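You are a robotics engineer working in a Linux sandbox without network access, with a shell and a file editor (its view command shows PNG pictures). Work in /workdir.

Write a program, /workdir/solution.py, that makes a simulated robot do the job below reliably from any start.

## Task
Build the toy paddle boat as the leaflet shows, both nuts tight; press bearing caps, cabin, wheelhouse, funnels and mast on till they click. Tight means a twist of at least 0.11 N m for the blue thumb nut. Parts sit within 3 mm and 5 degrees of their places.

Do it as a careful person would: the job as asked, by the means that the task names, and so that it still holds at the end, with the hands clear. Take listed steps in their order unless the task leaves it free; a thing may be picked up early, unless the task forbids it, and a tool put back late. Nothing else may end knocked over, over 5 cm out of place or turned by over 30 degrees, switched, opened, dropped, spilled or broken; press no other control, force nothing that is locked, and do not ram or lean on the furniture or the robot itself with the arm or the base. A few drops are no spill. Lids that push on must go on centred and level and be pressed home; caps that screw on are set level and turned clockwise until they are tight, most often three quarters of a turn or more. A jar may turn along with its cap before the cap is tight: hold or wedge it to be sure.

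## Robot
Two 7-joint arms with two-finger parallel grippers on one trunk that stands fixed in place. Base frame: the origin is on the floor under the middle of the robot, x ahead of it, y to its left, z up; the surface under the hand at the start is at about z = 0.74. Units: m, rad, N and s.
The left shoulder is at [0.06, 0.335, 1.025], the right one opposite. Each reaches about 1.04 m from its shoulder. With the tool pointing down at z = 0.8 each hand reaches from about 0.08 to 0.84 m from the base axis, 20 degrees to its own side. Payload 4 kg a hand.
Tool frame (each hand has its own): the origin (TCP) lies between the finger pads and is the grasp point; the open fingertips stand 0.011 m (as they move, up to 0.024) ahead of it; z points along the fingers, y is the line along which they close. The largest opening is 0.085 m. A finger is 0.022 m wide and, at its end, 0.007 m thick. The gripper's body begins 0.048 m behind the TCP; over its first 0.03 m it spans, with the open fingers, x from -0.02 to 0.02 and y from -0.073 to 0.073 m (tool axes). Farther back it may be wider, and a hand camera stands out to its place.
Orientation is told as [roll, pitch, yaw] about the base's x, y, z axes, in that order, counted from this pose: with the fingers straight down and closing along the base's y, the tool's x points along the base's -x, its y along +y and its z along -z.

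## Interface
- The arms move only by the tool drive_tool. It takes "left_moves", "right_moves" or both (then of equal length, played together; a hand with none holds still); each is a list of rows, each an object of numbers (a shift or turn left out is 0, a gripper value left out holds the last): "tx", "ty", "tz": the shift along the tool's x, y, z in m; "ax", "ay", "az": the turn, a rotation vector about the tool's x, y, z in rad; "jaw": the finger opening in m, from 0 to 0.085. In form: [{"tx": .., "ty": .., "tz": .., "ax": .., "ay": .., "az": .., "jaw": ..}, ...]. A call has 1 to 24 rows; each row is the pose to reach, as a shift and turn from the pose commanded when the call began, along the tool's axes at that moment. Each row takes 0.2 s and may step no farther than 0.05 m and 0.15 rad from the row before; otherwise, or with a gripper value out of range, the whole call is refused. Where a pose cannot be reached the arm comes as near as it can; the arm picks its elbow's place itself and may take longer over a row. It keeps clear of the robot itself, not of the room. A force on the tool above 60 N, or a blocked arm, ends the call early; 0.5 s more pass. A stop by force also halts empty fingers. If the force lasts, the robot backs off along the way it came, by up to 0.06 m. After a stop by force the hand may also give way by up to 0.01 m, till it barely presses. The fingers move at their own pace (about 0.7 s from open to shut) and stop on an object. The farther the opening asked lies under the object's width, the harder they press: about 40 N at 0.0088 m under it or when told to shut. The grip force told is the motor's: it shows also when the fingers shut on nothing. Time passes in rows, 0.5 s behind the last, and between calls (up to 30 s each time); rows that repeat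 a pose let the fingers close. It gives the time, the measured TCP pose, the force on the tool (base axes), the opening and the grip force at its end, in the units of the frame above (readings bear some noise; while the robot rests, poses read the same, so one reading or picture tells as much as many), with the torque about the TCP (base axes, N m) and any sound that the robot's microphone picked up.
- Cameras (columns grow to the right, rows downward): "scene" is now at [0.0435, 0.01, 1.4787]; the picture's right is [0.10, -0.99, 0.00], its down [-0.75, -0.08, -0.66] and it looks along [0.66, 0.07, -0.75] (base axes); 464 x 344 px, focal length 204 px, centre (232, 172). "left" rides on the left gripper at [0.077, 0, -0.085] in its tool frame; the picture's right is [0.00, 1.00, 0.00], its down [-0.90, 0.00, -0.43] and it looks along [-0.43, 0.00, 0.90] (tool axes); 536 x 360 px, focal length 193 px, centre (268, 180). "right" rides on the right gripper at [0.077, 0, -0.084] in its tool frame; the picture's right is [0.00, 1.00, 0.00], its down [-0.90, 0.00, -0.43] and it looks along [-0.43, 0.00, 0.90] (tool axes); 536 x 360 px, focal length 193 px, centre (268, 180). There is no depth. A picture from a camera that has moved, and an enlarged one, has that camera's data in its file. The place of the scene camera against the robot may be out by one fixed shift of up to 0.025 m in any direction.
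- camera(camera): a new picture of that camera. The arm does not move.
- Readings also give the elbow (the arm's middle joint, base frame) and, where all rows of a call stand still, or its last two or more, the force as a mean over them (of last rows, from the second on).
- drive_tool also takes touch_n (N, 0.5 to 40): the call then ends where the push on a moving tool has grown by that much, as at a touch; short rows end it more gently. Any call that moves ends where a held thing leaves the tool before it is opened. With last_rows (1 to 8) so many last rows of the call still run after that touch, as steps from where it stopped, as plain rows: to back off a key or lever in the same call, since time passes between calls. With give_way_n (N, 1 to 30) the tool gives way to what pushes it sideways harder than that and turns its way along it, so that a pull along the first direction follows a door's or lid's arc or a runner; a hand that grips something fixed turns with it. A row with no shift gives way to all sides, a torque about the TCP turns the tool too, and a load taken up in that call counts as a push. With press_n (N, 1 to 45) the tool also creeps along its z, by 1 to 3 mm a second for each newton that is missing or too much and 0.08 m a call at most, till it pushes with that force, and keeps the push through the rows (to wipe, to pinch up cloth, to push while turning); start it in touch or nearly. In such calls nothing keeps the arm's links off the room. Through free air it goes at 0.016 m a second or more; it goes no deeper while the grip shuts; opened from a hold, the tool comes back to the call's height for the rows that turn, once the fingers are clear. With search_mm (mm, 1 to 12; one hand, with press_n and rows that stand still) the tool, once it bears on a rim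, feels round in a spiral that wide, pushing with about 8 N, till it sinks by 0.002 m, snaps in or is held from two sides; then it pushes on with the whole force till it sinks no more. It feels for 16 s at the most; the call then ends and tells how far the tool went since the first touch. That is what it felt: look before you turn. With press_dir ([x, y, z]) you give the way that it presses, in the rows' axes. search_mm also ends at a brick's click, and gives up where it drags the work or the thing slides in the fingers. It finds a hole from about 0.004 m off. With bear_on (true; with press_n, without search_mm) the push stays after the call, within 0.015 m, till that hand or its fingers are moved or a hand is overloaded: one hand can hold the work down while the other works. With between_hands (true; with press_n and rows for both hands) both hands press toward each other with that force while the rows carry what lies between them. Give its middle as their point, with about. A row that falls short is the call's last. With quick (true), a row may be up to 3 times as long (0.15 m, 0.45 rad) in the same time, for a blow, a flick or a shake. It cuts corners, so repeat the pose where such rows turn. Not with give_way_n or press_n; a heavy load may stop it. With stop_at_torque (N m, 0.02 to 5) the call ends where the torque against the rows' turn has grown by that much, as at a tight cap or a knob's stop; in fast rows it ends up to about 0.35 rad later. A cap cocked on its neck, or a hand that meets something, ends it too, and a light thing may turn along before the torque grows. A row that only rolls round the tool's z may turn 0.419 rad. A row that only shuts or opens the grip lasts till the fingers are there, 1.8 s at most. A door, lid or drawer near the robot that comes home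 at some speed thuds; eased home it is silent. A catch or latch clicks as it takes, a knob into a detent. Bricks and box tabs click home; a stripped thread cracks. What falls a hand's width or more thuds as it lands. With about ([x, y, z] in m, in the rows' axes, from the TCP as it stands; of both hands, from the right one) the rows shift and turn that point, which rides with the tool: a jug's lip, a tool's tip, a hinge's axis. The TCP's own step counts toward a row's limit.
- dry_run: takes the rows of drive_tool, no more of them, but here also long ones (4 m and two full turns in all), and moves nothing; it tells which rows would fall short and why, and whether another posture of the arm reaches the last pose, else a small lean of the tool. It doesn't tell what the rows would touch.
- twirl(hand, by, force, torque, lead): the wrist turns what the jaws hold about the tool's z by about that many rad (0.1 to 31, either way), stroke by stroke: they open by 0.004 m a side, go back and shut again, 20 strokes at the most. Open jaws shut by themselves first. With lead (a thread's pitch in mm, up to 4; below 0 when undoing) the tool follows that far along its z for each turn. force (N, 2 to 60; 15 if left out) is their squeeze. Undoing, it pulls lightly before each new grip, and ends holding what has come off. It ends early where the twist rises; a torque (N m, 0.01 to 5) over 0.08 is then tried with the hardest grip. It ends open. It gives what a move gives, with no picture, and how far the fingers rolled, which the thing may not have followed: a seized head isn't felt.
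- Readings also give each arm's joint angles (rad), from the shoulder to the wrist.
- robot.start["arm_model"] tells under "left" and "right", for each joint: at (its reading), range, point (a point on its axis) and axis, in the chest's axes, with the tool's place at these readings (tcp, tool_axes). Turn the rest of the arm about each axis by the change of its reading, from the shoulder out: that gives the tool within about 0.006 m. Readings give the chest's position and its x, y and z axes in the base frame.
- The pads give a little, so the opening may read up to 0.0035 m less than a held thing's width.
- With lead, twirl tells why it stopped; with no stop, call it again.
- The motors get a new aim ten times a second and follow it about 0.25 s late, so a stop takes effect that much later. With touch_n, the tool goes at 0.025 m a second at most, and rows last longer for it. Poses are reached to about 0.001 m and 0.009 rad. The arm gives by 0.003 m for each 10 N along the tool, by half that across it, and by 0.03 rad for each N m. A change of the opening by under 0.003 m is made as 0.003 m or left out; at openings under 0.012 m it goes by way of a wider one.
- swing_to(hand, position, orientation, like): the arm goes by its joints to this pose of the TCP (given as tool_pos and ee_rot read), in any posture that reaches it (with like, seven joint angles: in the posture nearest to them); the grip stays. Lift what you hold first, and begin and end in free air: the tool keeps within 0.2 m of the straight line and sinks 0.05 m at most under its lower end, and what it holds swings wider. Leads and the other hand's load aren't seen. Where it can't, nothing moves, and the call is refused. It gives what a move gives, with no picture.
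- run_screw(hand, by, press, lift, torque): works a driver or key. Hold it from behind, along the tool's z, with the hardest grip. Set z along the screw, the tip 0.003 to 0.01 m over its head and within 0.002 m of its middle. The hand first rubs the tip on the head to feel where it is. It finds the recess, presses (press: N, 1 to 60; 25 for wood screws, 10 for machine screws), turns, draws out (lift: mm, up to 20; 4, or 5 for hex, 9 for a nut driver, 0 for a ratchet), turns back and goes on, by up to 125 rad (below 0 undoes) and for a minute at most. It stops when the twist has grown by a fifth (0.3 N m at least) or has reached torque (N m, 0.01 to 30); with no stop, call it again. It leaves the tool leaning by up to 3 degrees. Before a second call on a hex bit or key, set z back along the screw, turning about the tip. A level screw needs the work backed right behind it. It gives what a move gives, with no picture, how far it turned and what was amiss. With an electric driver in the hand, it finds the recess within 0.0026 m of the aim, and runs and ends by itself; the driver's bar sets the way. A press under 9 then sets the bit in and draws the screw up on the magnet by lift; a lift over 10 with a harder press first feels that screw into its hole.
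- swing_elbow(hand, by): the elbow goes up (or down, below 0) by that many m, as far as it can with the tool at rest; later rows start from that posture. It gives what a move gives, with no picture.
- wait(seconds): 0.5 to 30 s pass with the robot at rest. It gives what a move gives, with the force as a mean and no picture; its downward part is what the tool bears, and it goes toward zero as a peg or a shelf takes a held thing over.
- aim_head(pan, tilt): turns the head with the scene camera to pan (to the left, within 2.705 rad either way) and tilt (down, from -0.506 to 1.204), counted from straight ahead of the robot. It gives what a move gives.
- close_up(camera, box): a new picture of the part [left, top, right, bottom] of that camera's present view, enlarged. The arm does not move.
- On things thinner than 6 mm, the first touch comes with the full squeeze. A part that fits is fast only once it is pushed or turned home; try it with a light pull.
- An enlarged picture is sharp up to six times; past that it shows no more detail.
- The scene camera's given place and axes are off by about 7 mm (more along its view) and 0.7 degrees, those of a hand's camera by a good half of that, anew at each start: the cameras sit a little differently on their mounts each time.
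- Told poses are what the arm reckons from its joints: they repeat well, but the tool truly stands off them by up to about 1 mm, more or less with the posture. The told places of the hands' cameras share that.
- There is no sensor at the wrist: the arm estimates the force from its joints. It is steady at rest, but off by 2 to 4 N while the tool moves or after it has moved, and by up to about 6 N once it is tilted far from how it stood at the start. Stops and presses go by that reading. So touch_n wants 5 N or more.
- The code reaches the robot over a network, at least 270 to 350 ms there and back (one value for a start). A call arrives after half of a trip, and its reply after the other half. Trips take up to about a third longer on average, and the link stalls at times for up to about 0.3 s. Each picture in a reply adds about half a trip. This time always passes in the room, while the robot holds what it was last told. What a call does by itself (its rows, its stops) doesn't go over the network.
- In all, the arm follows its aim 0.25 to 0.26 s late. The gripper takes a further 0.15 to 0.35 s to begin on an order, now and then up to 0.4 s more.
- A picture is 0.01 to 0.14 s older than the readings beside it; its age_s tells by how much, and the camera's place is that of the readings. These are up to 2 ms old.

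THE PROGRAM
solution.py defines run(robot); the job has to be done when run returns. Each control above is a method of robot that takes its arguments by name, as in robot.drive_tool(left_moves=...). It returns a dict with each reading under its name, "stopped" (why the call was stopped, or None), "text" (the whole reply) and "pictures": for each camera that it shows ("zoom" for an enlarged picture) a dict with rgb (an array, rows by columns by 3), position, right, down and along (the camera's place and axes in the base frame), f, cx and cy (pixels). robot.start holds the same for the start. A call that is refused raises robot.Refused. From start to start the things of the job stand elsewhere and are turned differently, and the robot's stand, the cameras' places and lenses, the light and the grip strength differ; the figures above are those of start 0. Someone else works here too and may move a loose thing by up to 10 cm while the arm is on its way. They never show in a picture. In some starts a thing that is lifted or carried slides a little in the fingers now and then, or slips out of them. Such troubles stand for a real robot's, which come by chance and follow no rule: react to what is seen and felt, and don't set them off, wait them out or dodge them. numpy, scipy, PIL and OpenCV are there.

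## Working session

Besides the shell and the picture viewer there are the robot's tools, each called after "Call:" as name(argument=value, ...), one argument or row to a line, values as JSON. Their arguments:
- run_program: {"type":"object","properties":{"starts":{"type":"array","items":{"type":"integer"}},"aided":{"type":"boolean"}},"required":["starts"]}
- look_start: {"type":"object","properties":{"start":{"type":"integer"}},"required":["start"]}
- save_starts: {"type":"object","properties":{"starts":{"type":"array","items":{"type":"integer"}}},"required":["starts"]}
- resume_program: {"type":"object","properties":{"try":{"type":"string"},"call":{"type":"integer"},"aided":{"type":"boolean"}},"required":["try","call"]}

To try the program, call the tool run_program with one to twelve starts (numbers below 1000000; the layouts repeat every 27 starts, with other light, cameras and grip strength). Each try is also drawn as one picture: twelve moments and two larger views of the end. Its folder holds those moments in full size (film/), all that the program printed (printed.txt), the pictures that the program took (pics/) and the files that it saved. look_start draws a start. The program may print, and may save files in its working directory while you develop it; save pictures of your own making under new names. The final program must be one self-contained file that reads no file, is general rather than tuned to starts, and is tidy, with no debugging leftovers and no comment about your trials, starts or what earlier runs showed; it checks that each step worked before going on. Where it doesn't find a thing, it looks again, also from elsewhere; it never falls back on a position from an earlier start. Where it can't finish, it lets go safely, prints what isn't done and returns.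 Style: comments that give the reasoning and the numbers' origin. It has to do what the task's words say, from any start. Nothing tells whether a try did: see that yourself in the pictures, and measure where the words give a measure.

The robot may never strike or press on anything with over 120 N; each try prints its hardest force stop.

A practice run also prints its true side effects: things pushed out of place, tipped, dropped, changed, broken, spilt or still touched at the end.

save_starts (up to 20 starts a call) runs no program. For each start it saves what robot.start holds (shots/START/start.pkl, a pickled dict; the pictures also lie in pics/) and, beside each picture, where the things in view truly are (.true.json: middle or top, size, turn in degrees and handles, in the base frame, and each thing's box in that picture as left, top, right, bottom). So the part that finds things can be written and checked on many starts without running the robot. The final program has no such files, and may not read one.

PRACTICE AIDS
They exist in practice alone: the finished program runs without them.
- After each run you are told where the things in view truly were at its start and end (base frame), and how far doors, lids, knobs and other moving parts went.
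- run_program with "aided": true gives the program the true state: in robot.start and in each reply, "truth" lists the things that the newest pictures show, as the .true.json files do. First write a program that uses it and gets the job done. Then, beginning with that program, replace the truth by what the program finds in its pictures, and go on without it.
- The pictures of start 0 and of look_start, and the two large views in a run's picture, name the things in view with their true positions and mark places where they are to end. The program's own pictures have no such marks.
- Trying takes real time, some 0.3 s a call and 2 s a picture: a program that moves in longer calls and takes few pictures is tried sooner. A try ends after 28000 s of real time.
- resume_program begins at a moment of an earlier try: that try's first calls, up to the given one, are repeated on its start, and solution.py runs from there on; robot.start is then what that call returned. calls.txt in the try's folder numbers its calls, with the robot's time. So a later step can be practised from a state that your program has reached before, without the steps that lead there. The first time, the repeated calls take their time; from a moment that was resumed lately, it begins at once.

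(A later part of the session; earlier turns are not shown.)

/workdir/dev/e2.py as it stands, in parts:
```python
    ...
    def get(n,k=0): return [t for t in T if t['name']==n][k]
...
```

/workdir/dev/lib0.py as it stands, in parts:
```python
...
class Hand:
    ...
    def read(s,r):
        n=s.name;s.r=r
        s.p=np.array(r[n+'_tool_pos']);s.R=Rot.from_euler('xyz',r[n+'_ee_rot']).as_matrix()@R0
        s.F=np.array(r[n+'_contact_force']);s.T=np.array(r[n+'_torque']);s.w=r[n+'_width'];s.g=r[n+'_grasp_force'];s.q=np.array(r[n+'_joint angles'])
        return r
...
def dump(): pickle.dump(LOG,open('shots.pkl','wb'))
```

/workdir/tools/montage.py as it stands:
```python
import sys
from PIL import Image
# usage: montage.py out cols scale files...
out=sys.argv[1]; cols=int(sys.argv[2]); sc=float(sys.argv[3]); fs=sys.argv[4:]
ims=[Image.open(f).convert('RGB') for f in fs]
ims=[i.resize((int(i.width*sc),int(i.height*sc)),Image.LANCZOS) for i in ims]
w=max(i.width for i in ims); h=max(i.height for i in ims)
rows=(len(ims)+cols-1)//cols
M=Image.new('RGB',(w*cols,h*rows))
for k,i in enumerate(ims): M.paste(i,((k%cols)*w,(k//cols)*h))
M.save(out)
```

View /workdir/view/a.png

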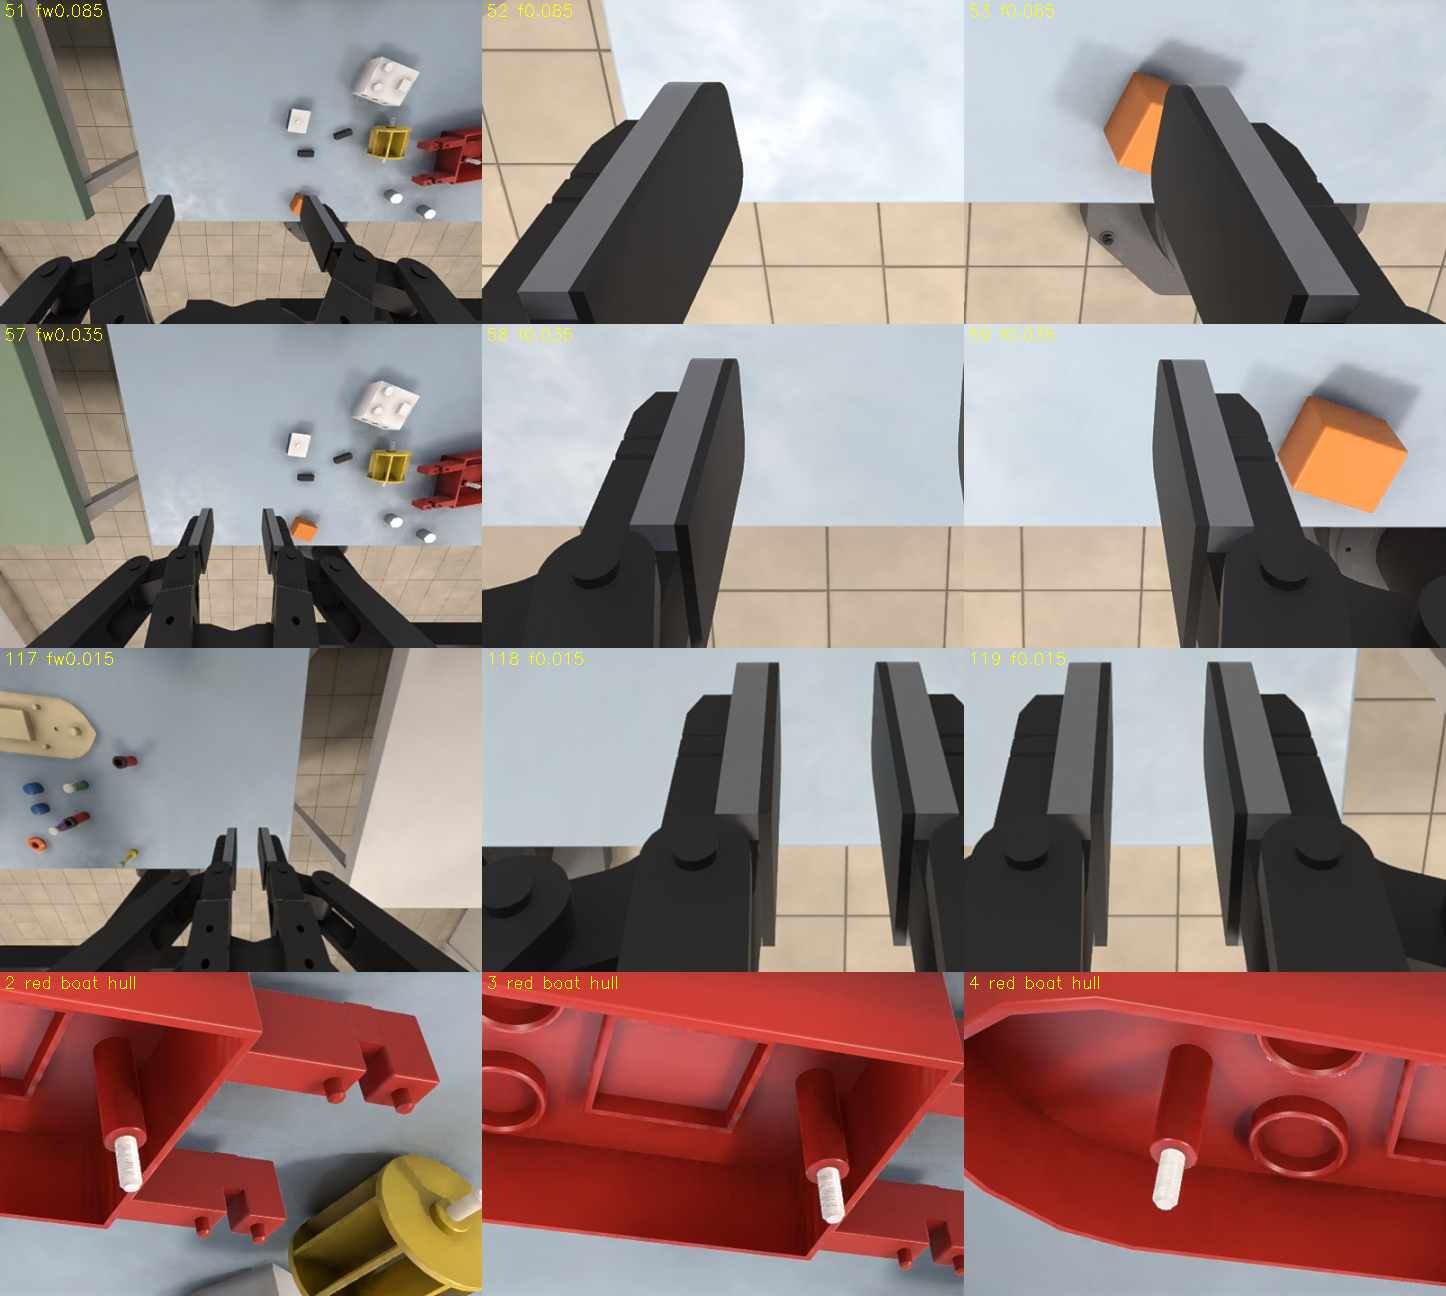

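```bash
cd /workdir; cat > dev/ba.py <<'EOF'
import sys,pickle,numpy as np,cv2,itertools
from scipy.optimize import least_squares
from scipy.spatial.transform import Rotation as Rot
np.set_printoptions(precision=3,suppress=True,linewidth=200)
def rv(v): return Rot.from_rotvec(v).as_matrix()
S=pickle.load(open(f'runs/{sys.argv[1]}/shots.pkl','rb'))
out={}
for hand in('left','right'):
    W=[s for s in S if s['hand']==hand and s['tag']=='wide']
    if not W: continue
    sift=cv2.SIFT_create(contrastThreshold=0.02)
    for s in W:
        g=cv2.resize(cv2.cvtColor(s['rgb'],cv2.COLOR_RGB2GRAY),None,fx=2,fy=2,interpolation=cv2.INTER_CUBIC)
        m=np.full(g.shape,255,np.uint8);m[420:]=0
        k,d=sift.detectAndCompute(g,m)
        s['k']=(np.array([x.pt for x in k])-0.25+0.5)/2;s['d']=d   # pixel centres at +0.5
        s['C']=np.array([s['right'],s['down'],s['along']]).T;s['C']=Rot.from_matrix(s['C']).as_matrix()
    M=[]
    for i,j in itertools.combinations(range(len(W)),2):
        for a,b in cv2.BFMatcher().knnMatch(W[i]['d'],W[j]['d'],k=2):
            if a.distance<0.65*b.distance: M.append((i,j,*W[i]['k'][a.queryIdx],*W[j]['k'][a.trainIdx]))
    M=np.array(M);I=M[:,0].astype(int);J=M[:,1].astype(int)
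    P=np.array([s['position'] for s in W]);C=np.array([s['C'] for s in W])
    def res(x):
        Pc=P+C@x[:3]*1e-3;Cc=C@rv(x[3:6]*1e-3);f=193.4*(1+x[6]*1e-3)
        def ray(I,uv):
            n=(uv-[268,180])/f;n=n*(1+x[7]*1e-3*(n**2).sum(1))[:,None]
            d=np.einsum('nij,nj->ni',Cc[I],np.c_[n,np.ones(len(n))]);return d/np.linalg.norm(d,axis=1)[:,None]
        a,b=ray(I,M[:,2:4]),ray(J,M[:,4:6]);t=Pc[J]-Pc[I]
        n1=np.cross(t,a);n2=np.cross(t,b)
        return 193*(n1*b).sum(1)/np.sqrt((n1**2).sum(1)+(n2**2).sum(1)+1e-12)
    for free in(8,6):
        x=np.zeros(free)
        for sc in(3,1,.3):
            r=least_squares(lambda y:res(np.r_[y,np.zeros(8-free)]),x,loss='cauchy',f_scale=sc);x=r.x
        e=np.abs(r.fun);print(hand,len(M),x,'med',np.median(e),(e<.5).mean(),np.sqrt(np.diag(np.linalg.inv(r.jac.T@r.jac)))*.25)
    told=np.mean([s['R'].T@(s['position']-s['p']) for s in W],0)*1e3
    tR=Rot.from_matrix([s['R'].T@s['C'] for s in W]).mean().as_matrix()
    print(' told',told,np.std([s['R'].T@(s['position']-s['p']) for s in W],0)*1e3,'true',told+tR@x[:3],tR[:,2],(tR@rv(x[3:6]*1e-3))[:,2])
    out[hand]=x
pickle.dump(out,open(f'runs/{sys.argv[1]}_cal.pkl','wb'))
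EOF
python3 dev/ba.py 007_start3; python3 - <<'EOF'
import pickle
S=pickle.load(open('/workdir/runs/007_start3/shots.pkl','rb'))
for i in(0,6,8,10,52):print({k:v for k,v in S[i].items() if k in('f','cx','cy','position','along','age_s','w','keys')},S[i]['rgb'].shape)
print([t for s in S if s['truth'] for t in s['truth'] if 'leaf' in t['name'] or 'box' in t['name']][:3])
print(set(t['name'] for s in S if s['truth'] for t in s['truth']))
EOF
```

```text
left 4801 [  2.488  -2.001   2.96  -10.074   0.349  -6.092   5.073   0.54 ] med 3.852269607938698 0.43178504478233704 [0.143 0.248 0.359 0.414 0.475 0.257 1.044 0.46 ]
left 4801 [ 2.26  -1.582  3.546 -9.208  1.709 -6.505] med 3.830293652343506 0.43116017496354925 [0.113 0.232 0.348 0.342 0.265 0.229]
 told [ 76.49    0.064 -83.394] [0.548 0.754 0.17 ] true [ 76.39    2.325 -79.513] [-0.431 -0.     0.903] [-0.439  0.002  0.899]
right 3776 [ -3111939.367   5454971.197 -14048170.601       364.971       208.616        -1.657  43467034.749    -17448.289] med 0.00047062682618627004 1.0 [1.666e+07 3.116e+07 7.396e+07 8.350e+02 1.112e+03 4.145e+03 1.183e+08 1.203e+10]
right 3776 [-4.264  2.991 -0.475  0.663 -6.528  5.036] med 1.4930340917648826 0.4438559322033898 [0.107 0.22  0.437 0.254 0.278 0.288]
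 told [ 76.979   0.242 -84.631] [0.561 0.376 0.157] true [ 74.487  -4.025 -86.345] [-0.43  -0.     0.903] [-0.429 -0.007  0.903]
{'position': array([0.524 , 0.0115, 0.9289]), 'along': array([ 0.7961,  0.3375, -0.5023]), 'f': 193.4, 'cx': 268.0, 'cy': 180.0, 'age_s': 0.032, 'w': 0.0851, 'keys': ['stopped', 'text', 'taken', 'truth', 'pictures']} (360, 536, 3)
{'position': array([0.4044, 0.0807, 0.8922]), 'along': array([ 0.796 ,  0.3373, -0.5026]), 'f': 1160.5, 'cx': 271.0, 'cy': 396.0, 'age_s': 0.033, 'w': 0.0851, 'keys': ['stopped', 'text', '6.00 times; it has an f, cx and cy of its own', 'truth', 'pictures']} (360, 536, 3)
{'position': array([0.4221, 0.3509, 0.897 ]), 'along': array([ 0.7959,  0.3371, -0.503 ]), 'f': 1160.5, 'cx': 271.0, 'cy': 396.0, 'age_s': 0.029, 'w': 0.0851, 'keys': ['stopped', 'text', '6.00 times; it has an f, cx and cy of its own', 'truth', 'pictures']} (360, 536, 3)
{'position': array([0.5629, 0.2223, 0.909 ]), 'along': array([ 0.7959,  0.3374, -0.5027]), 'f': 773.7, 'cx': 268.0, 'cy': 324.0, 'age_s': 0.033, 'w': 0.0851, 'keys': ['stopped', 'text', '4.00 times; it has an f, cx and cy of its own', 'truth', 'pictures']} (360, 536, 3)
{'position': array([0.7875, 0.5505, 1.0708]), 'along': array([-3.346e-01, -1.000e-04, -9.423e-01]), 'f': 870.4, 'cx': 621.2, 'cy': -72.0, 'age_s': 0.034, 'w': 0.0851, 'keys': ['stopped', 'text', '4.50 times; it has an f, cx and cy of its own', 'truth', 'pictures']} (360, 536, 3)
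[]
{'steel ballast weight', 'cream deck', 'green sailor', 'red funnel', 'red boat hull', 'blue thumb nut', 'black bearing cap', 'yellow mast', 'orange life ring', 'white cabin', 'orange float block', 'purple sailor', 'blue wheelhouse', 'yellow paddle wheel'}
```

```bash
cd /workdir; python3 - <<'EOF'
import pickle,numpy as np
from scipy.spatial.transform import Rotation as Rot
np.set_printoptions(precision=2,suppress=True,linewidth=200)
S=pickle.load(open('/workdir/runs/007_start3/shots.pkl','rb'))
for hand in('left','right'):
    W=[s for s in S if s['hand']==hand and s['tag']=='wide']
    A=np.vstack([np.c_[s['R'],np.eye(3)] for s in W]);b=np.concatenate([s['position']-s['p'] for s in W])*1e3
    x=np.linalg.lstsq(A,b,rcond=None)[0];print(x,(A@x-b).reshape(-1,3).std(0))
    for s in W[::2]:
        C=np.array([s['right'],s['down'],s['along']]).T
        print(s['p'],s['R'].T@(s['position']-s['p'])*1e3,(s['position']-s['p']-s['R']@x[:3]*1e-3)*1e3,(s['R'].T@C[:,2])*1e3,(s['R'].T@C[:,0])*1e3)
EOF
```

```text
[ 76.79  -0.02 -84.88   0.25   0.95  -1.47] [0.12 0.14 0.18]
[0.63 0.05 0.9 ] [ 76.89   1.1  -83.39] [ 0.27  1.32 -1.29] [-429.13   -0.96  903.23] [ -0.41 999.96   0.83]
[0.52 0.39 0.87] [ 77.31   0.6  -83.29] [ 0.19  0.75 -1.61] [-430.26    0.55  902.76] [  -0.53 1000.03   -0.73]
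[0.67 0.34 0.86] [ 77.05   0.88 -83.47] [ 0.19  1.05 -1.31] [-430.44    0.74  902.64] [ -0.65 999.98  -1.13]
[0.7  0.43 0.87] [ 76.85   0.67 -83.34] [ 0.49  0.95 -1.31] [-430.13    0.59  902.79] [ -0.61 999.94  -0.91]
[0.49 0.16 0.89] [ 75.96   0.29 -83.76] [ 0.21  0.83 -1.14] [-430.83    0.05  902.53] [ -1.28 999.98  -0.62]
[0.65 0.3  0.91] [ 75.79   0.34 -83.42] [ 0.31  1.   -1.48] [-431.12   -0.28  902.25] [  -0.58 1000.03    0.02]
[0.74 0.33 0.9 ] [ 75.79   0.52 -83.5 ] [ 0.11  1.   -1.48] [-431.02    0.08  902.3 ] [  -0.58 1000.04   -0.42]
[0.63 0.08 0.91] [ 76.38  -0.93 -83.22] [ 0.19  0.92 -1.69] [-431.93   -0.65  901.89] [  -0.78 1000.      0.38]
[0.51 0.42 0.87] [ 76.38  -1.14 -83.53] [ 0.08  1.12 -1.41] [-430.16   -0.15  902.84] [  -0.79 1000.     -0.16]
[0.66 0.36 0.86] [ 76.5   -0.84 -83.27] [ 0.28  0.82 -1.61] [-430.07   -0.25  902.88] [  -0.79 1000.     -0.16]
[0.69 0.45 0.87] [ 76.47  -1.14 -83.5 ] [ 0.18  1.12 -1.41] [-430.31   -0.35  902.68] [  -0.73 1000.     -0.03]
[ 76.85  -0.13 -85.52   1.04   0.07  -0.5 ] [0.18 0.19 0.14]
[ 0.75 -0.16  0.88] [ 76.43  -0.03 -84.63] [ 0.82 -0.24 -0.5 ] [-428.53    0.59  903.51] [ -0.24 999.96  -0.75]
[ 0.54 -0.08  0.86] [ 76.22   0.56 -84.36] [ 1.34  0.18 -0.6 ] [-429.29   -1.19  903.19] [  -1.24 1000.04    0.66]
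[ 0.6  -0.2   0.88] [ 76.14   0.65 -84.55] [ 1.34  0.28 -0.4 ] [-429.27   -0.87  903.17] [ -0.6  999.93   0.71]
[ 0.75 -0.2   0.89] [ 77.19   0.62 -84.32] [ 1.2   0.34 -0.75] [-430.32    0.1   902.6 ] [  -0.62 1000.01   -0.37]
[ 0.52 -0.11  0.89] [ 77.09   0.44 -84.63] [ 0.9   0.24 -0.55] [-429.42   -0.39  903.14] [  -0.42 1000.07    0.22]
[ 0.59 -0.23  0.9 ] [ 76.79   0.66 -84.64] [ 1.1  -0.06 -0.45] [-429.82   -0.17  902.92] [  -0.62 1000.02   -0.14]
[ 0.76 -0.19  0.89] [ 77.68  -0.53 -84.76] [ 1.04  0.4  -0.43] [-431.06   -0.15  902.41] [  -1.96 1000.01   -0.7 ]
[ 0.53 -0.1   0.86] [ 77.52   0.17 -84.61] [ 0.94 -0.3  -0.63] [-431.06   -0.75  902.41] [  -1.6  1000.      0.07]
[ 0.59 -0.22  0.87] [ 77.9   -0.03 -84.78] [ 1.24 -0.1  -0.33] [-431.37   -0.84  902.08] [  -1.6  1000.      0.07]
```

```bash
cd /workdir; ls runs/007_start3/pics | wc -l; cat > dev/ortho.py <<'EOF'
import pickle,numpy as np,cv2
from scipy.spatial.transform import Rotation as Rot
def rv(v): return Rot.from_rotvec(v).as_matrix()
S=pickle.load(open('runs/007_start3/shots.pkl','rb'));cal=pickle.load(open('runs/007_start3_cal.pkl','rb'))
def ortho(i,c,yaw,z,xr,yr,k=5,vertical=None):
    s=S[i];x=cal[s['hand']];C=np.array([s['right'],s['down'],s['along']]).T
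    P=s['position']+C@x[:3]*1e-3;C=C@rv(x[3:6]*1e-3)
    X,Y=np.meshgrid(np.arange(xr[0],xr[1],1/k),np.arange(yr[1],yr[0],-1/k))
    L=np.stack([X,Y,X*0+z],-1) if vertical is None else np.stack([X,X*0+z,Y],-1)
    W=L*1e-3@rv([0,0,np.radians(yaw)]).T+[c[0],c[1],0.74]
    q=(W-P)@C
    im=cv2.remap(s['rgb'],(q[...,0]/q[...,2]*s['f']+s['cx']-.5).astype('f4'),(q[...,1]/q[...,2]*s['f']+s['cy']-.5).astype('f4'),cv2.INTER_CUBIC)
    for a in range(int(np.ceil(xr[0]/10))*10,xr[1],10):
        for b in range(int(np.ceil(yr[0]/10))*10,yr[1],10):
            cv2.circle(im,(int((a-xr[0])*k),int((yr[1]-b)*k)),1,(0,255,255),-1)
        if a%20==0:cv2.putText(im,str(a),(int((a-xr[0])*k)-10,12),0,.4,(0,0,0),1)
    for b in range(int(np.ceil(yr[0]/10))*10,yr[1],10):cv2.putText(im,str(b),(0,int((yr[1]-b)*k)+4),0,.4,(0,0,0),1)
    return im
if __name__=='__main__':
    ims=[ortho(35,(0.699,0.085),-79,40,(-140,140),(-55,55)),ortho(35,(0.699,0.085),-79,8,(-140,140),(-55,55)),ortho(94,(0.821,-0.189),-96,3,(-140,140),(-55,55))]
    cv2.imwrite('view/a.png',np.vstack(ims)[:,:,::-1])
EOF
python3 dev/ortho.py
```

```text
246
```

View /workdir/view/a.png

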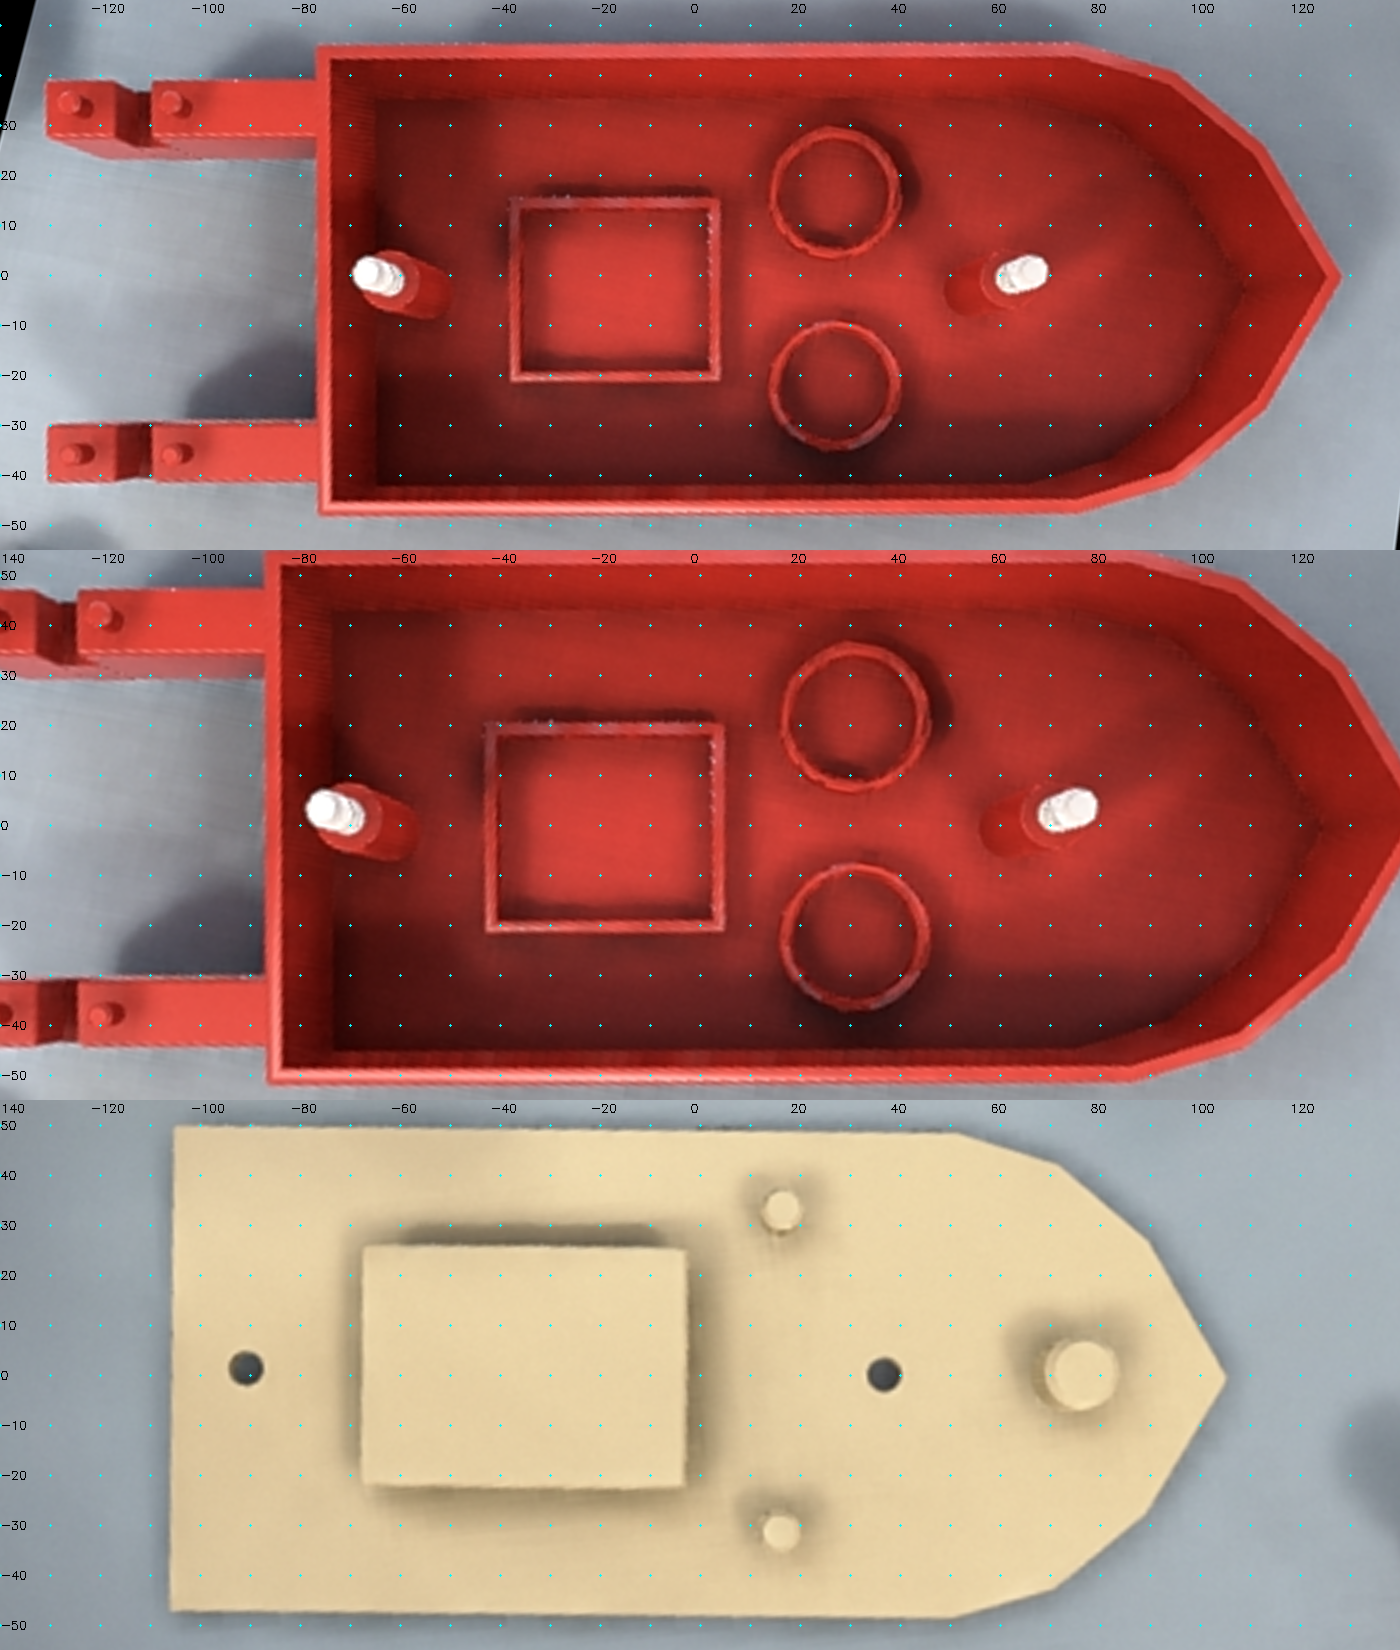

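```bash
mkdir -p /workdir/src; cd /workdir; cat > src/10_geometry.py <<'EOF'
import cv2
import numpy as np
from scipy.spatial.transform import Rotation

UP = np.array([0.0, 0.0, 1.0])


# ---------------------------------------------------------------- poses

def pose(at=(0, 0, 0), turn=(0, 0, 0)):
    """A 4 x 4 pose from a place and a rotation vector."""
    T = np.eye(4)
    T[:3, :3] = Rotation.from_rotvec(turn).as_matrix()
    T[:3, 3] = at
    return T


def flat(x, y, z=0.0, yaw=0.0):
    """An upright pose."""
    return pose((x, y, z), (0, 0, yaw))


def inv(T):
    out = np.eye(4)
    out[:3, :3] = T[:3, :3].T
    out[:3, 3] = -T[:3, :3].T @ T[:3, 3]
    return out


def apply(T, points):
    return np.asarray(points, float) @ T[:3, :3].T + T[:3, 3]


def turn_of(T):
    return Rotation.from_matrix(T[:3, :3]).as_rotvec()


def yaw_of(T):
    return np.arctan2(T[1, 0], T[0, 0])


def wrap(angle):
    return (angle + np.pi) % (2 * np.pi) - np.pi


def norm(v):
    return np.linalg.norm(v, axis=-1)


def unit(v):
    v = np.asarray(v, float)
    return v / np.maximum(norm(v), 1e-12)[..., None]


def shifted(T, by):
    """The pose T moved by a vector in base axes."""
    return pose(by) @ T


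# ---------------------------------------------------------------- shapes

def rectangle(length, width, x=0.0, y=0.0):
    return np.array([[-1, -1], [1, -1], [1, 1], [-1, 1]]) * [length / 2, width / 2] + [x, y]


class Shape:
    """What a camera and a gripper need to know of a rigid thing.

    edges:  rows of point, tangent, the normals of the two faces that meet there, and whether
            they meet in a crease (if not, the edge shows only as an outline)
    skin:   rows of point, normal and paint, spread over the surface
    solids: convex pieces, as rows of planes, which hide what lies behind them
    """
    EDGE_STEP, SKIN_STEP = 1.5, 3.0

    def __init__(self):
        self.edges, self.skin, self.solids = np.zeros((0, 13)), np.zeros((0, 7)), []

    def _edge(self, points, tangent, first, second, crease):
        rows = [np.broadcast_to(a, points.shape) for a in (points, tangent, first, second)]
        self.edges = np.vstack([self.edges, np.column_stack(rows + [np.full(len(points), float(crease))])])

    def _line(self, a, b, first, second, crease=True):
        count = max(1, round(norm(b - a) / self.EDGE_STEP + 0.013))
        self._edge(a + np.outer((np.arange(count) + 0.5) / count, b - a), unit(b - a), first, second, crease)

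    def _skin(self, points, normals, paint):
        rows = np.column_stack([points, np.broadcast_to(normals, points.shape), np.full(len(points), paint)])
        self.skin = np.vstack([self.skin, rows])

    def _spread(self, low, high):
        count = max(1, round((high - low) / self.SKIN_STEP))
        return low + (high - low) * (np.arange(count) + 0.5) / count

    def solid(self, outline, low, high):
        """A convex piece over a counter-clockwise outline that only hides things."""
        outline = np.asarray(outline, float)
        side = unit(np.roll(outline, -1, 0) - outline) @ [[0, -1], [1, 0]]
        planes = np.column_stack([side, np.zeros(len(side)), (side * outline).sum(1)])
        self.solids.append(np.vstack([planes, [0, 0, 1, high], [0, 0, -1, -low]]))
        return self

    def wall(self, outline, low, high, paint, inward=False):
        """The upright faces along an outline, facing out of it or into it."""
        corners = np.column_stack([outline, np.zeros(len(outline))])
        along = np.roll(corners, -1, 0) - corners
        facing = np.cross(unit(along), UP) * (-1 if inward else 1)
        for k, (a, d, n) in enumerate(zip(corners, along, facing)):
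            self._line(a + high * UP, a + d + high * UP, n, UP)
            self._line(a + low * UP, a + d + low * UP, n, -UP)
            self._line(a + low * UP, a + high * UP, n, facing[k - 1], n @ facing[k - 1] < 0.5)
            s, z = np.meshgrid(self._spread(0, norm(d)), self._spread(low, high))
            self._skin(a + np.outer(s, unit(d)) + np.outer(z, UP), n, paint)
        return self

    def face(self, outline, z, paint, normal=UP):
        outline = np.asarray(outline, np.float32)
        (x0, y0), (x1, y1) = outline.min(0), outline.max(0)
        inside = [(x, y, z) for x in self._spread(x0, x1) for y in self._spread(y0, y1)
                  if cv2.pointPolygonTest(outline, (float(x), float(y)), False) > 0]
        self._skin(np.array(inside), normal, paint)
        return self

    def prism(self, outline, low, high, paint):
        self.wall(outline, low, high, paint).solid(outline, low, high)
        return self.face(outline, high, paint).face(outline, low, paint, -UP)

    def turned(self, profile, paint, x=0.0, y=0.0, solid=True):
        """A body of revolution; the profile's (radius, height) pairs run up its outside."""
        profile = np.asarray(profile, float)
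        step = np.diff(profile, axis=0)
        facing = unit(step) @ [[0, -1], [1, 0]]
        count = 8 * int(np.clip(round(profile[:, 0].max() / 2 + 0.013), 3, 10))
        angle = (np.arange(count) + 0.5) * 2 * np.pi / count

        def spin(r, z, angles=angle):
            return np.column_stack([r * np.cos(angles), r * np.sin(angles), np.full(len(angles), z)])

        for k in range(1, len(profile) - 1):
            self._edge(spin(*profile[k]) + [x, y, 0], spin(1, 0, angle + np.pi / 2), spin(*facing[k - 1]),
                       spin(*facing[k]), facing[k - 1] @ facing[k] < 0.85)
        for start, d, n in zip(profile, step, facing):
            for r, z in start + np.outer(self._spread(0, norm(d)), unit(d)):
                around = np.linspace(0, 2 * np.pi, max(3, round(2 * np.pi * r / self.SKIN_STEP)), False)
                self._skin(spin(r, z, around) + [x, y, 0], spin(*n, around), paint)
            if abs(d[1]) > 1.2:
                lines = max(1, round(norm(d) / self.EDGE_STEP + 0.013))
                for r, z in start + np.outer((np.arange(lines) + 0.5) / lines, d):
                    self._edge(spin(r, z) + [x, y, 0], spin(*unit(d)), spin(*n, angle - np.pi / count),
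                               spin(*n, angle + np.pi / count), False)
            if solid and d[1] > 0:
                sides = spin(*n, np.arange(16) * np.pi / 8)
                planes = np.column_stack([sides, n @ start * 0.985 + 0.015 * n[1] * start[1] + sides @ [x, y, 0]])
                self.solids.append(np.vstack([planes, [0, 0, 1, start[1] + d[1]], [0, 0, -1, -start[1]]]))
        return self

    def peg(self, radius, low, high, paint, x=0.0, y=0.0, chamfer=0.0):
        top = [(radius, high - chamfer), (radius - chamfer, high)] if chamfer else [(radius, high)]
        return self.turned([(0, low), (radius, low)] + top + [(0, high)], paint, x, y)

    def add(self, other, T=np.eye(4)):
        """Take in another shape that stands at pose T."""
        R, at = T[:3, :3], T[:3, 3]
        edges, skin = other.edges.copy(), other.skin.copy()
        edges[:, :12] = (edges[:, :12].reshape(-1, 3) @ R.T).reshape(-1, 12)
        skin[:, :6] = (skin[:, :6].reshape(-1, 3) @ R.T).reshape(-1, 6)
        edges[:, :3] += at
        skin[:, :3] += at
        self.edges, self.skin = np.vstack([self.edges, edges]), np.vstack([self.skin, skin])
        self.solids += [np.column_stack([s[:, :3] @ R.T, s[:, 3] + s[:, :3] @ R.T @ at]) for s in other.solids]
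        return self

    def hides(self, points, eye, margin=-0.15):
        """Which points lie behind this shape, grown by margin, as seen from eye."""
        if not self.solids or not len(points):
            return np.zeros(len(points), bool)
        planes = np.vstack(self.solids).astype(np.float32)
        first = np.cumsum([0] + [len(s) for s in self.solids[:-1]])
        out = points.astype(np.float32) @ planes[:, :3].T - planes[:, 3] - np.float32(margin)
        rate = (eye - points).astype(np.float32) @ planes[:, :3].T
        rate[np.abs(rate) < 1e-6] = 1e-6
        t = -out / rate
        enter = np.maximum.reduceat(np.where(rate < 0, t, 0), first, axis=1)
        leave = np.minimum.reduceat(np.where(rate > 0, t, 1), first, axis=1)
        return (np.maximum(enter, 0) < np.minimum(leave, 1)).any(1)

    def edges_seen(self, eye):
        """Indices of the edge rows that show from eye."""
        e = self.edges
        view = eye - e[:, :3]
        first, second = (view * e[:, 6:9]).sum(1) > 0, (view * e[:, 9:12]).sum(1) > 0
        rows = np.flatnonzero((first != second) | (first & second & (e[:, 12] > 0)))
        return rows[~self.hides(e[rows, :3], eye)]
EOF
cat > dev/models.py <<'EOF'
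import numpy as np
exec(open('/workdir/src/10_geometry.py').read())
def inset(poly,d):
    poly=np.asarray(poly,float);n=unit(np.roll(poly,-1,0)-poly)@[[0,-1],[1,0]];m=np.roll(n,1,0)
    return poly-d*(n+m)/(1+(n*m).sum(1))[:,None]
def outline(g):
    h=[(-g['L']/2,g['W']/2),(g['x1'],g['W']/2),(g['x2'],g['y2']),(g['x3'],g['y3'])]
    return np.array([(x,-y) for x,y in h]+[(g['L']/2,0)]+h[::-1])
OUT=dict(L=209,W=96,x1=50.5,x2=70.5,y2=42,x3=88.5,y3=27.5)
G={}
G['hull']=dict(OUT,H=36,t=2.5,fl=3,sx1=-90.3,sx2=36.5,rp=6,hp=36,rs=3,hs=54,wx=3.5,wy=22,ri=13,ro=14.8,hr=8,fx=-45.5,fl_=43.6,fw=37.6,ft=2,fh=8,ay=35.7,aw=12,ah=35,ax0=-159.5,sl=-141.8,sw=7.5,sd=27,px=10,pr=2.2,ph=39.5,ab=0)
def hull(g):
    s=Shape();o=outline(g);i=inset(o,g['t'])
    s.wall(o,0,g['H'],0).wall(i,g['fl'],g['H'],0,True).solid(o,0,g['fl'])
    for k in range(len(o)):s.solid([o[k-1],o[k],i[k],i[k-1]],0,g['H'])
    for x in(g['sx1'],g['sx2']):
        s.peg(g['rp'],g['fl'],g['hp'],0,x).peg(g['rs'],g['hp'],g['hs'],0,x,chamfer=.6)
    s.wall(rectangle(g['fl_'],g['fw'],g['fx']),g['fl'],g['fh'],0,True).wall(rectangle(g['fl_']+2*g['ft'],g['fw']+2*g['ft'],g['fx']),g['fl'],g['fh'],0)
    for y in(-1,1):
        s.turned([(g['ro'],g['fl']),(g['ro'],g['hr']),(g['ri'],g['hr']),(g['ri'],g['fl'])],0,g['wx'],y*g['wy'],False)
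        for a,b in((g['ax0'],g['sl']-g['sw']/2),(g['sl']+g['sw']/2,-g['L']/2)):
            s.prism(rectangle(b-a,g['aw'],(a+b)/2,y*g['ay']),g['ab'],g['ah'],0)
        s.solid(rectangle(g['sw']+2,g['aw']+.4,g['sl'],y*g['ay']),g['ab'],g['sd'])
        for yy in(-1,1):s._line(np.array([g['sl']-g['sw']/2,y*g['ay']+yy*(g['aw']/2+.1),g['sd']]),np.array([g['sl']+g['sw']/2,y*g['ay']+yy*(g['aw']/2+.1),g['sd']]),UP,np.array([0,yy,0]))
        for x in(-1,1):s.peg(g['pr'],g['ah'],g['ph'],0,g['sl']+x*g['px'],y*g['ay'])
    return s
G['deck']=dict(OUT,t=3,sx1=-90.3,sx2=36.5,rh=3.5,bx=-34,bl=62,bw=46,bh=13,px=16,py=31,pr=3.6,ph=11,qx=73,qr=6.5,qh=15)
def deck(g):
    s=Shape().prism(outline(g),0,g['t'],0).prism(rectangle(g['bl'],g['bw'],g['bx']),g['t'],g['bh'],0)
    for x in(g['sx1'],g['sx2']):s.turned([(g['rh']+1,g['t']),(g['rh'],g['t']),(g['rh'],g['t']-1)],0,x,0,False)
    for y in(-1,1):s.peg(g['pr'],g['t'],g['ph'],0,g['px'],y*g['py'],.8)
    return s.peg(g['qr'],g['t'],g['qh'],0,g['qx'],0,.8)
G['weight']=dict(r=12,h=20,c=1)
def weight(g):return Shape().turned([(0,0),(g['r']-g['c'],0),(g['r'],g['c']),(g['r'],g['h']-g['c']),(g['r']-g['c'],g['h']),(0,g['h'])],0)
G['float']=dict(l=42,w=36,h=28)
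def float_(g):return Shape().prism(rectangle(g['l'],g['w']),0,g['h'],0)
G['wheel']=dict(r=27,w=23,t=2.5,hr=6.5,hw=27,ar=3,aw=40,z=26.5)
def wheel(g):
    h=Shape().peg(g['r'],g['w']-g['t'],g['w'],0).peg(g['hr'],g['w'],g['hw'],0).peg(g['ar'],g['hw'],g['aw'],0)
    h.solid(rectangle(20,20),0,g['w'])
    return Shape().add(h,pose((0,0,g['z']),(np.pi/2,0,0))).add(h,pose((0,0,g['z']),(-np.pi/2,0,0)))
G['cap']=dict(l=30,w=12,h1=7,l2=29.4,w2=11.4,h=11.5)
def cap(g):return Shape().prism(rectangle(g['l'],g['w']),0,g['h1'],0).prism(rectangle(g['l2'],g['w2']),g['h1'],g['h'],0)
G['cabin']=dict(l=68,w=52,h=35,px=-23,py=15,pr=5.5,ph=43,qx=15,ql=14,qw=17,qh=42,ox=20,oz=21,orr=4.5,o0=0)
def cabin(g):
    s=Shape().prism(rectangle(g['l'],g['w']),0,g['h'],0).prism(rectangle(g['ql'],g['qw'],g['qx']),g['h'],g['qh'],0)
    for y in(-1,1):
        s.peg(g['pr'],g['h'],g['ph'],0,g['px'],y*g['py'],.8)
        for x in(-1,0,1):s.add(Shape().turned([(g['orr'],-.1),(g['orr'],0.1),(0,.1)],0,solid=False),pose((g['o0']+x*g['ox'],y*g['w']/2,g['oz']),(-y*np.pi/2,0,0)))
    return s
G['house']=dict(l=27,w=33,h=25,bx=0,rl=32,rw=38,rh=27,px=-4,pr=3,ph=35)
def house(g):return Shape().prism(rectangle(g['l'],g['w'],g['bx']),0,g['h'],0).prism(rectangle(g['rl'],g['rw']),g['h'],g['rh'],0).peg(g['pr'],g['rh'],g['ph'],0,g['px'],0,.6)
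G['sailor']=dict(r=9,h1=9,r2=7.5,h2=20,r3=4.5,h3=23,r4=6.3,h4=27,h5=32,r5=7.6,h=35.5)
def sailor(g):return Shape().turned([(0,0),(g['r'],0),(g['r'],g['h1']),(g['r2'],g['h2']),(g['r3'],g['h3']),(g['r4'],g['h4']),(g['r4'],g['h5']),(g['r5'],g['h5']),(g['r5'],g['h']),(0,g['h'])],0)
G['ring']=dict(r=16.5,c=3,h=10,ri=7,ci=2)
def ring(g):
    s=Shape().turned([(g['r']-g['c'],0),(g['r'],g['c']),(g['r'],g['h']-g['c']),(g['r']-g['c'],g['h']),(g['ri']+g['ci'],g['h']),(g['ri'],g['h']-g['ci']),(g['ri'],g['ci']),(g['ri']+g['ci'],0)],0,solid=False)
    for a in np.arange(12)*np.pi/6:s.add(Shape().solid(rectangle(6,7,11.5),0,g['h']-1),flat(0,0,0,a))
    return s
G['nut']=dict(r=10.3,h1=14,r2=9.3,h2=17,h=18)
def nut(g):return Shape().turned([(0,0),(g['r'],0),(g['r'],g['h1']),(g['r2'],g['h2']),(0,g['h'])],0)
G['funnel']=dict(r=9,h1=31,r2=10,h=38,ri=6)
def funnel(g):return Shape().turned([(0,0),(g['r'],0),(g['r'],g['h1']),(g['r2'],g['h1']),(g['r2'],g['h']),(g['ri'],g['h']),(g['ri'],g['h']-1)],0)
G['mast']=dict(r=9,h1=9,r2=3.6,h2=12,h3=39,r3=5.5,h4=41,h5=44.5,r4=3.2,h=47)
def mast(g):return Shape().turned([(0,0),(g['r'],0),(g['r'],g['h1']),(g['r2'],g['h2']),(g['r2'],g['h3']),(g['r3'],g['h4']),(g['r3'],g['h5']),(g['r4'],g['h']),(0,g['h'])],0)
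MAKE=dict(hull=hull,deck=deck,weight=weight,float=float_,wheel=wheel,cap=cap,cabin=cabin,house=house,sailor=sailor,ring=ring,nut=nut,funnel=funnel,mast=mast)
NAME={'red boat hull':'hull','cream deck':'deck','steel ballast weight':'weight','orange float block':'float','yellow paddle wheel':'wheel','black bearing cap':'cap','white cabin':'cabin','blue wheelhouse':'house','green sailor':'sailor','orange life ring':'ring','blue thumb nut':'nut','red funnel':'funnel','yellow mast':'mast'}
EOF
cat > dev/geofit.py <<'EOF'
import pickle,sys,json,os
exec(open('/workdir/dev/models.py').read())
from scipy.ndimage import gaussian_filter1d
np.set_printoptions(precision=2,suppress=True,linewidth=200)
S=pickle.load(open('runs/007_start3/shots.pkl','rb'));cal0=pickle.load(open('runs/007_start3_cal.pkl','rb'))
P0=dict(hull=(699,85,-79),weight=(558,145,0),float=(576,415,-109),wheel=(717,287,-86),cap=(726,357,-68),cabin=(812,315,-108),house=(751,448,-97),deck=(821,-189,-96),sailor=(719,-240,0),ring=(591,-101,0),nut=(714,-148,0),funnel=(655,-223,0),mast=(568,-305,0))
X={}
for k,(x,y,a) in P0.items():
    T=flat(x,y,0,np.radians(a))@flat(27.5*(k=='hull'),0)
    X[k,'@x'],X[k,'@y'],X[k,'@a']=T[0,3],T[1,3],a
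    for n,v in G[k].items():X[k,n]=float(v)
for h in cal0:
    for i in range(6):X[h,i]=cal0[h][i]
    X[h,'z']=740.
V=[(i,s,NAME[s['tag']]) for i,s in enumerate(S) if s['tag'] in NAME]
for i,s,k in V:
    C=np.eye(4);C[:3,:3]=Rotation.from_matrix(np.array([s['right'],s['down'],s['along']]).T).as_matrix();C[:3,3]=s['position']*1e3
    s['T']=C;s['grp']='v%s%d%d'%(s['hand'],round(s['p'][0]*500),round(s['p'][1]*500));s['im']=s['rgb'].astype('f4')
    for j in range(6):X[s['grp'],j]=0.
XP=dict(X)
if os.path.exists('dev/geo.pkl') and 'new' not in sys.argv: X.update({k:v for k,v in pickle.load(open('dev/geo.pkl','rb')).items() if k in X and k[0] not in sys.argv})
def cam(X,s):
    h=s['hand'];g=s['grp']
    return s['T']@pose([X[h,i]+X[g,i] for i in range(3)],[1e-3*(X[h,i]+X[g,i]) for i in range(3,6)])
def obj(X,k,s):return flat(X[k,'@x'],X[k,'@y'],X[s['hand'],'z'],np.radians(X[k,'@a']))
def proj(s,M,P):
    q=apply(M,P);return q[:,:2]/q[:,2:]*s['f']+[s['cx']-.5,s['cy']-.5]
def shape(X,k):return MAKE[k]({n:X[k,n] for n in G[k]})
def measure(s,u,n,sig):
    R=max(4,3*sig);d=np.arange(-R,R+.01,.5);t=n@[[0,1],[-1,0]]
    pr=0
    for o in(-1.5,0,1.5):
        m=(u[:,None]+d[None,:,None]*n[:,None]+o*t[:,None]).astype('f4');pr=pr+cv2.remap(s['im'],m[...,0],m[...,1],cv2.INTER_LINEAR,borderMode=cv2.BORDER_REPLICATE)/3
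    st=norm(gaussian_filter1d(pr,1.6,axis=1,order=1,mode='nearest'))*2
    pk=np.zeros_like(st);pk[:,1:-1]=st[:,1:-1]*((st[:,1:-1]>=st[:,2:])&(st[:,1:-1]>st[:,:-2]))
    j=np.clip((pk**.7*np.exp(-.5*(d/sig)**2)).argmax(1),1,len(d)-2);r=np.arange(len(j))
    a,b,c=st[r,j-1],st[r,j],st[r,j+1];off=d[j]+.5*np.clip(.5*(a-c)/np.minimum(a-2*b+c,-1e-6),-1,1)
    return off,pk[r,j]**2/(pk[r,j]**2+36)
def step(X,sig,geo):
    keys=list(X);ix={k:i for i,k in enumerate(keys)};H=np.zeros((len(keys),)*2);b=np.zeros(len(keys));allr=[]
    for k in G:
        sh=shape(X,k);dg={}
        if geo:
            for n in G[k]:
                Y=dict(X);Y[k,n]+=1e-4;e=shape(Y,k).edges
                if e.shape==sh.edges.shape:dg[n]=e[:,:3]
        for i,s,kk in V:
            if kk!=k:continue
            M=inv(cam(X,s))@obj(X,k,s);rows=sh.edges_seen(inv(M)[:3,3]);P=sh.edges[rows,:3]
            u=proj(s,M,P);ok=(u>5).all(1)&(u<[531,355]).all(1);rows,P,u=rows[ok],P[ok],u[ok]
            t=proj(s,M,P+sh.edges[rows,3:6]*.1)-u;n=unit(t)@[[0,1],[-1,0]]
            off,w=measure(s,u,n,sig*s['f']/1000);w=w/(1+(off/(.5*sig*s['f']/1000))**2)/1.5**2;s['dbg']=u,n,off,w
            cols=[(k,'@x'),(k,'@y'),(k,'@a'),(s['hand'],'z')]+[(s['hand'],j) for j in range(6)]+[(s['grp'],j) for j in range(6)];J=[]
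            for c in cols:
                Y=dict(X);Y[c]+=1e-4;J.append(((proj(s,inv(cam(Y,s))@obj(Y,k,s),P)-u)*n).sum(1)*1e4)
            for nme,e in dg.items():cols.append((k,nme));J.append(((proj(s,M,e[rows])-u)*n).sum(1)*1e4)
            J=np.array(J).T;c=[ix[a] for a in cols];H[np.ix_(c,c)]+=J.T@(J*w[:,None]);b[c]+=J.T@(w*off);allr+=list(np.abs(off[w>w.max()*.2]))
    for k in keys:
        if k[0] in G:sd=(.3 if k[1]=='@a' else .5) if k[1][0]=='@' else 2.
        elif k[0][0]=='v':sd=.25 if k[1]<3 else .7
        else:sd=1 if k[1]=='z' else 10
        if k in(('hull','L'),('hull','W'),('deck','L'),('deck','W')):sd=.1
        H[ix[k],ix[k]]+=1/sd**2;b[ix[k]]+=(XP[k]-X[k])/sd**2
    d=np.linalg.solve(H,b)
    for k in keys:X[k]+=d[ix[k]]
    return np.median(allr)
for sig,geo in eval(os.environ.get('PLAN','[(8,0),(6,0),(6,0),(5,1),(5,1),(4,1),(3,1),(3,1),(2,1),(2,1),(2,1)]')):print(sig,round(step(X,sig,geo),2),end='; ')
print()
for k in list(G)+['left','right']:print(k,' '.join('%s=%.2f'%(n,v) for (a,n),v in X.items() if a==k))
print('views',np.array([[X[g,j] for j in range(6)] for g in {s['grp'] for _,s,_ in V}]).std(0))
pickle.dump(X,open('dev/geo.pkl','wb'))
os.makedirs('view/geo',exist_ok=True)
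for i,s,k in V:
    im=cv2.resize(s['rgb'],None,fx=2,fy=2,interpolation=cv2.INTER_CUBIC)
    for u,n,o,w in zip(*s['dbg']):cv2.circle(im,tuple(np.round((u*2+.5)*8).astype(int).tolist()),10,(0,255,0) if w>.15 else (255,0,255),-1,cv2.LINE_AA,3)
    cv2.imwrite('view/geo/%03d.png'%i,im[:,:,::-1])
EOF
time python3 dev/geofit.py new; python3 tools/montage.py view/a.png 3 0.48 view/geo/{002,019,036,003,004,038,064,067,097,010,027,044,014,016,033}.png
```

```text
8 1.99; 6 1.22; 6 0.93; 5 0.81; 5 0.44; 4 0.46; 3 0.4; 3 0.34; 2 0.26; 2 0.25; 2 0.24; 
hull @x=704.08 @y=58.92 @a=-78.82 L=209.04 W=95.88 x1=50.78 x2=70.74 y2=41.91 x3=88.64 y3=26.88 H=37.70 t=2.82 fl=3.84 sx1=-89.70 sx2=36.73 rp=6.06 hp=37.74 rs=2.99 hs=53.92 wx=4.45 wy=21.96 ri=12.66 ro=14.70 hr=9.59 fx=-45.54 fl_=43.23 fw=37.21 ft=2.26 fh=10.74 ay=35.11 aw=11.58 ah=37.47 ax0=-159.52 sl=-141.90 sw=7.54 sd=27.76 px=10.04 pr=2.12 ph=43.00 ab=2.95
deck @x=821.57 @y=-189.37 @a=-96.37 L=208.99 W=96.03 x1=50.42 x2=70.51 y2=42.06 x3=88.42 y3=27.13 t=3.07 sx1=-89.73 sx2=36.61 rh=3.46 bx=-33.59 bl=61.82 bw=45.86 bh=12.78 px=15.54 py=31.03 pr=3.89 ph=11.11 qx=72.68 qr=6.99 qh=13.55
weight @x=557.61 @y=146.39 @a=0.00 r=12.00 h=20.03 c=1.00
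float @x=576.21 @y=416.27 @a=-109.31 l=41.69 w=35.47 h=26.92
wheel @x=716.84 @y=288.21 @a=-85.94 r=26.85 w=24.14 t=2.70 hr=7.02 hw=27.28 ar=3.05 aw=39.58 z=26.42
cap @x=725.47 @y=358.13 @a=-68.08 l=29.76 w=11.27 h1=7.66 l2=29.60 w2=11.39 h=11.13
cabin @x=811.74 @y=316.36 @a=-107.65 l=67.80 w=51.80 h=33.03 px=-21.21 py=14.09 pr=5.95 ph=42.44 qx=17.01 ql=13.41 qw=15.56 qh=41.11 ox=20.15 oz=17.89 orr=4.87 o0=-0.51
house @x=750.52 @y=448.89 @a=-96.62 l=26.37 w=32.07 h=25.09 bx=-1.07 rl=31.85 rw=37.87 rh=27.17 px=-4.06 pr=2.95 ph=35.12
sailor @x=719.15 @y=-240.29 @a=0.01 r=8.68 h1=10.58 r2=8.02 h2=18.58 r3=3.94 h3=21.47 r4=6.82 h4=25.99 h5=31.31 r5=8.03 h=34.32
ring @x=591.38 @y=-101.08 @a=-0.00 r=17.01 c=3.00 h=9.90 ri=7.48 ci=1.88
nut @x=714.25 @y=-147.96 @a=-0.01 r=10.80 h1=12.76 r2=9.61 h2=16.65 h=18.00
funnel @x=655.36 @y=-222.66 @a=0.01 r=9.39 h1=29.98 r2=10.41 h=37.89 ri=6.29
mast @x=567.71 @y=-304.96 @a=0.01 r=9.09 h1=8.48 r2=3.86 h2=12.65 h3=38.71 r3=5.98 h4=41.84 h5=44.76 r4=4.02 h=46.88
left 0=2.45 1=-1.59 2=2.89 3=-8.89 4=0.79 5=-7.07 z=738.84
right 0=-4.36 1=2.26 2=0.99 3=0.14 4=-4.15 5=2.75 z=740.85
views [0.13 0.12 0.14 0.29 0.3  0.17]
real	0m22.261s
user	0m26.876s
sys	0m1.042s
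```

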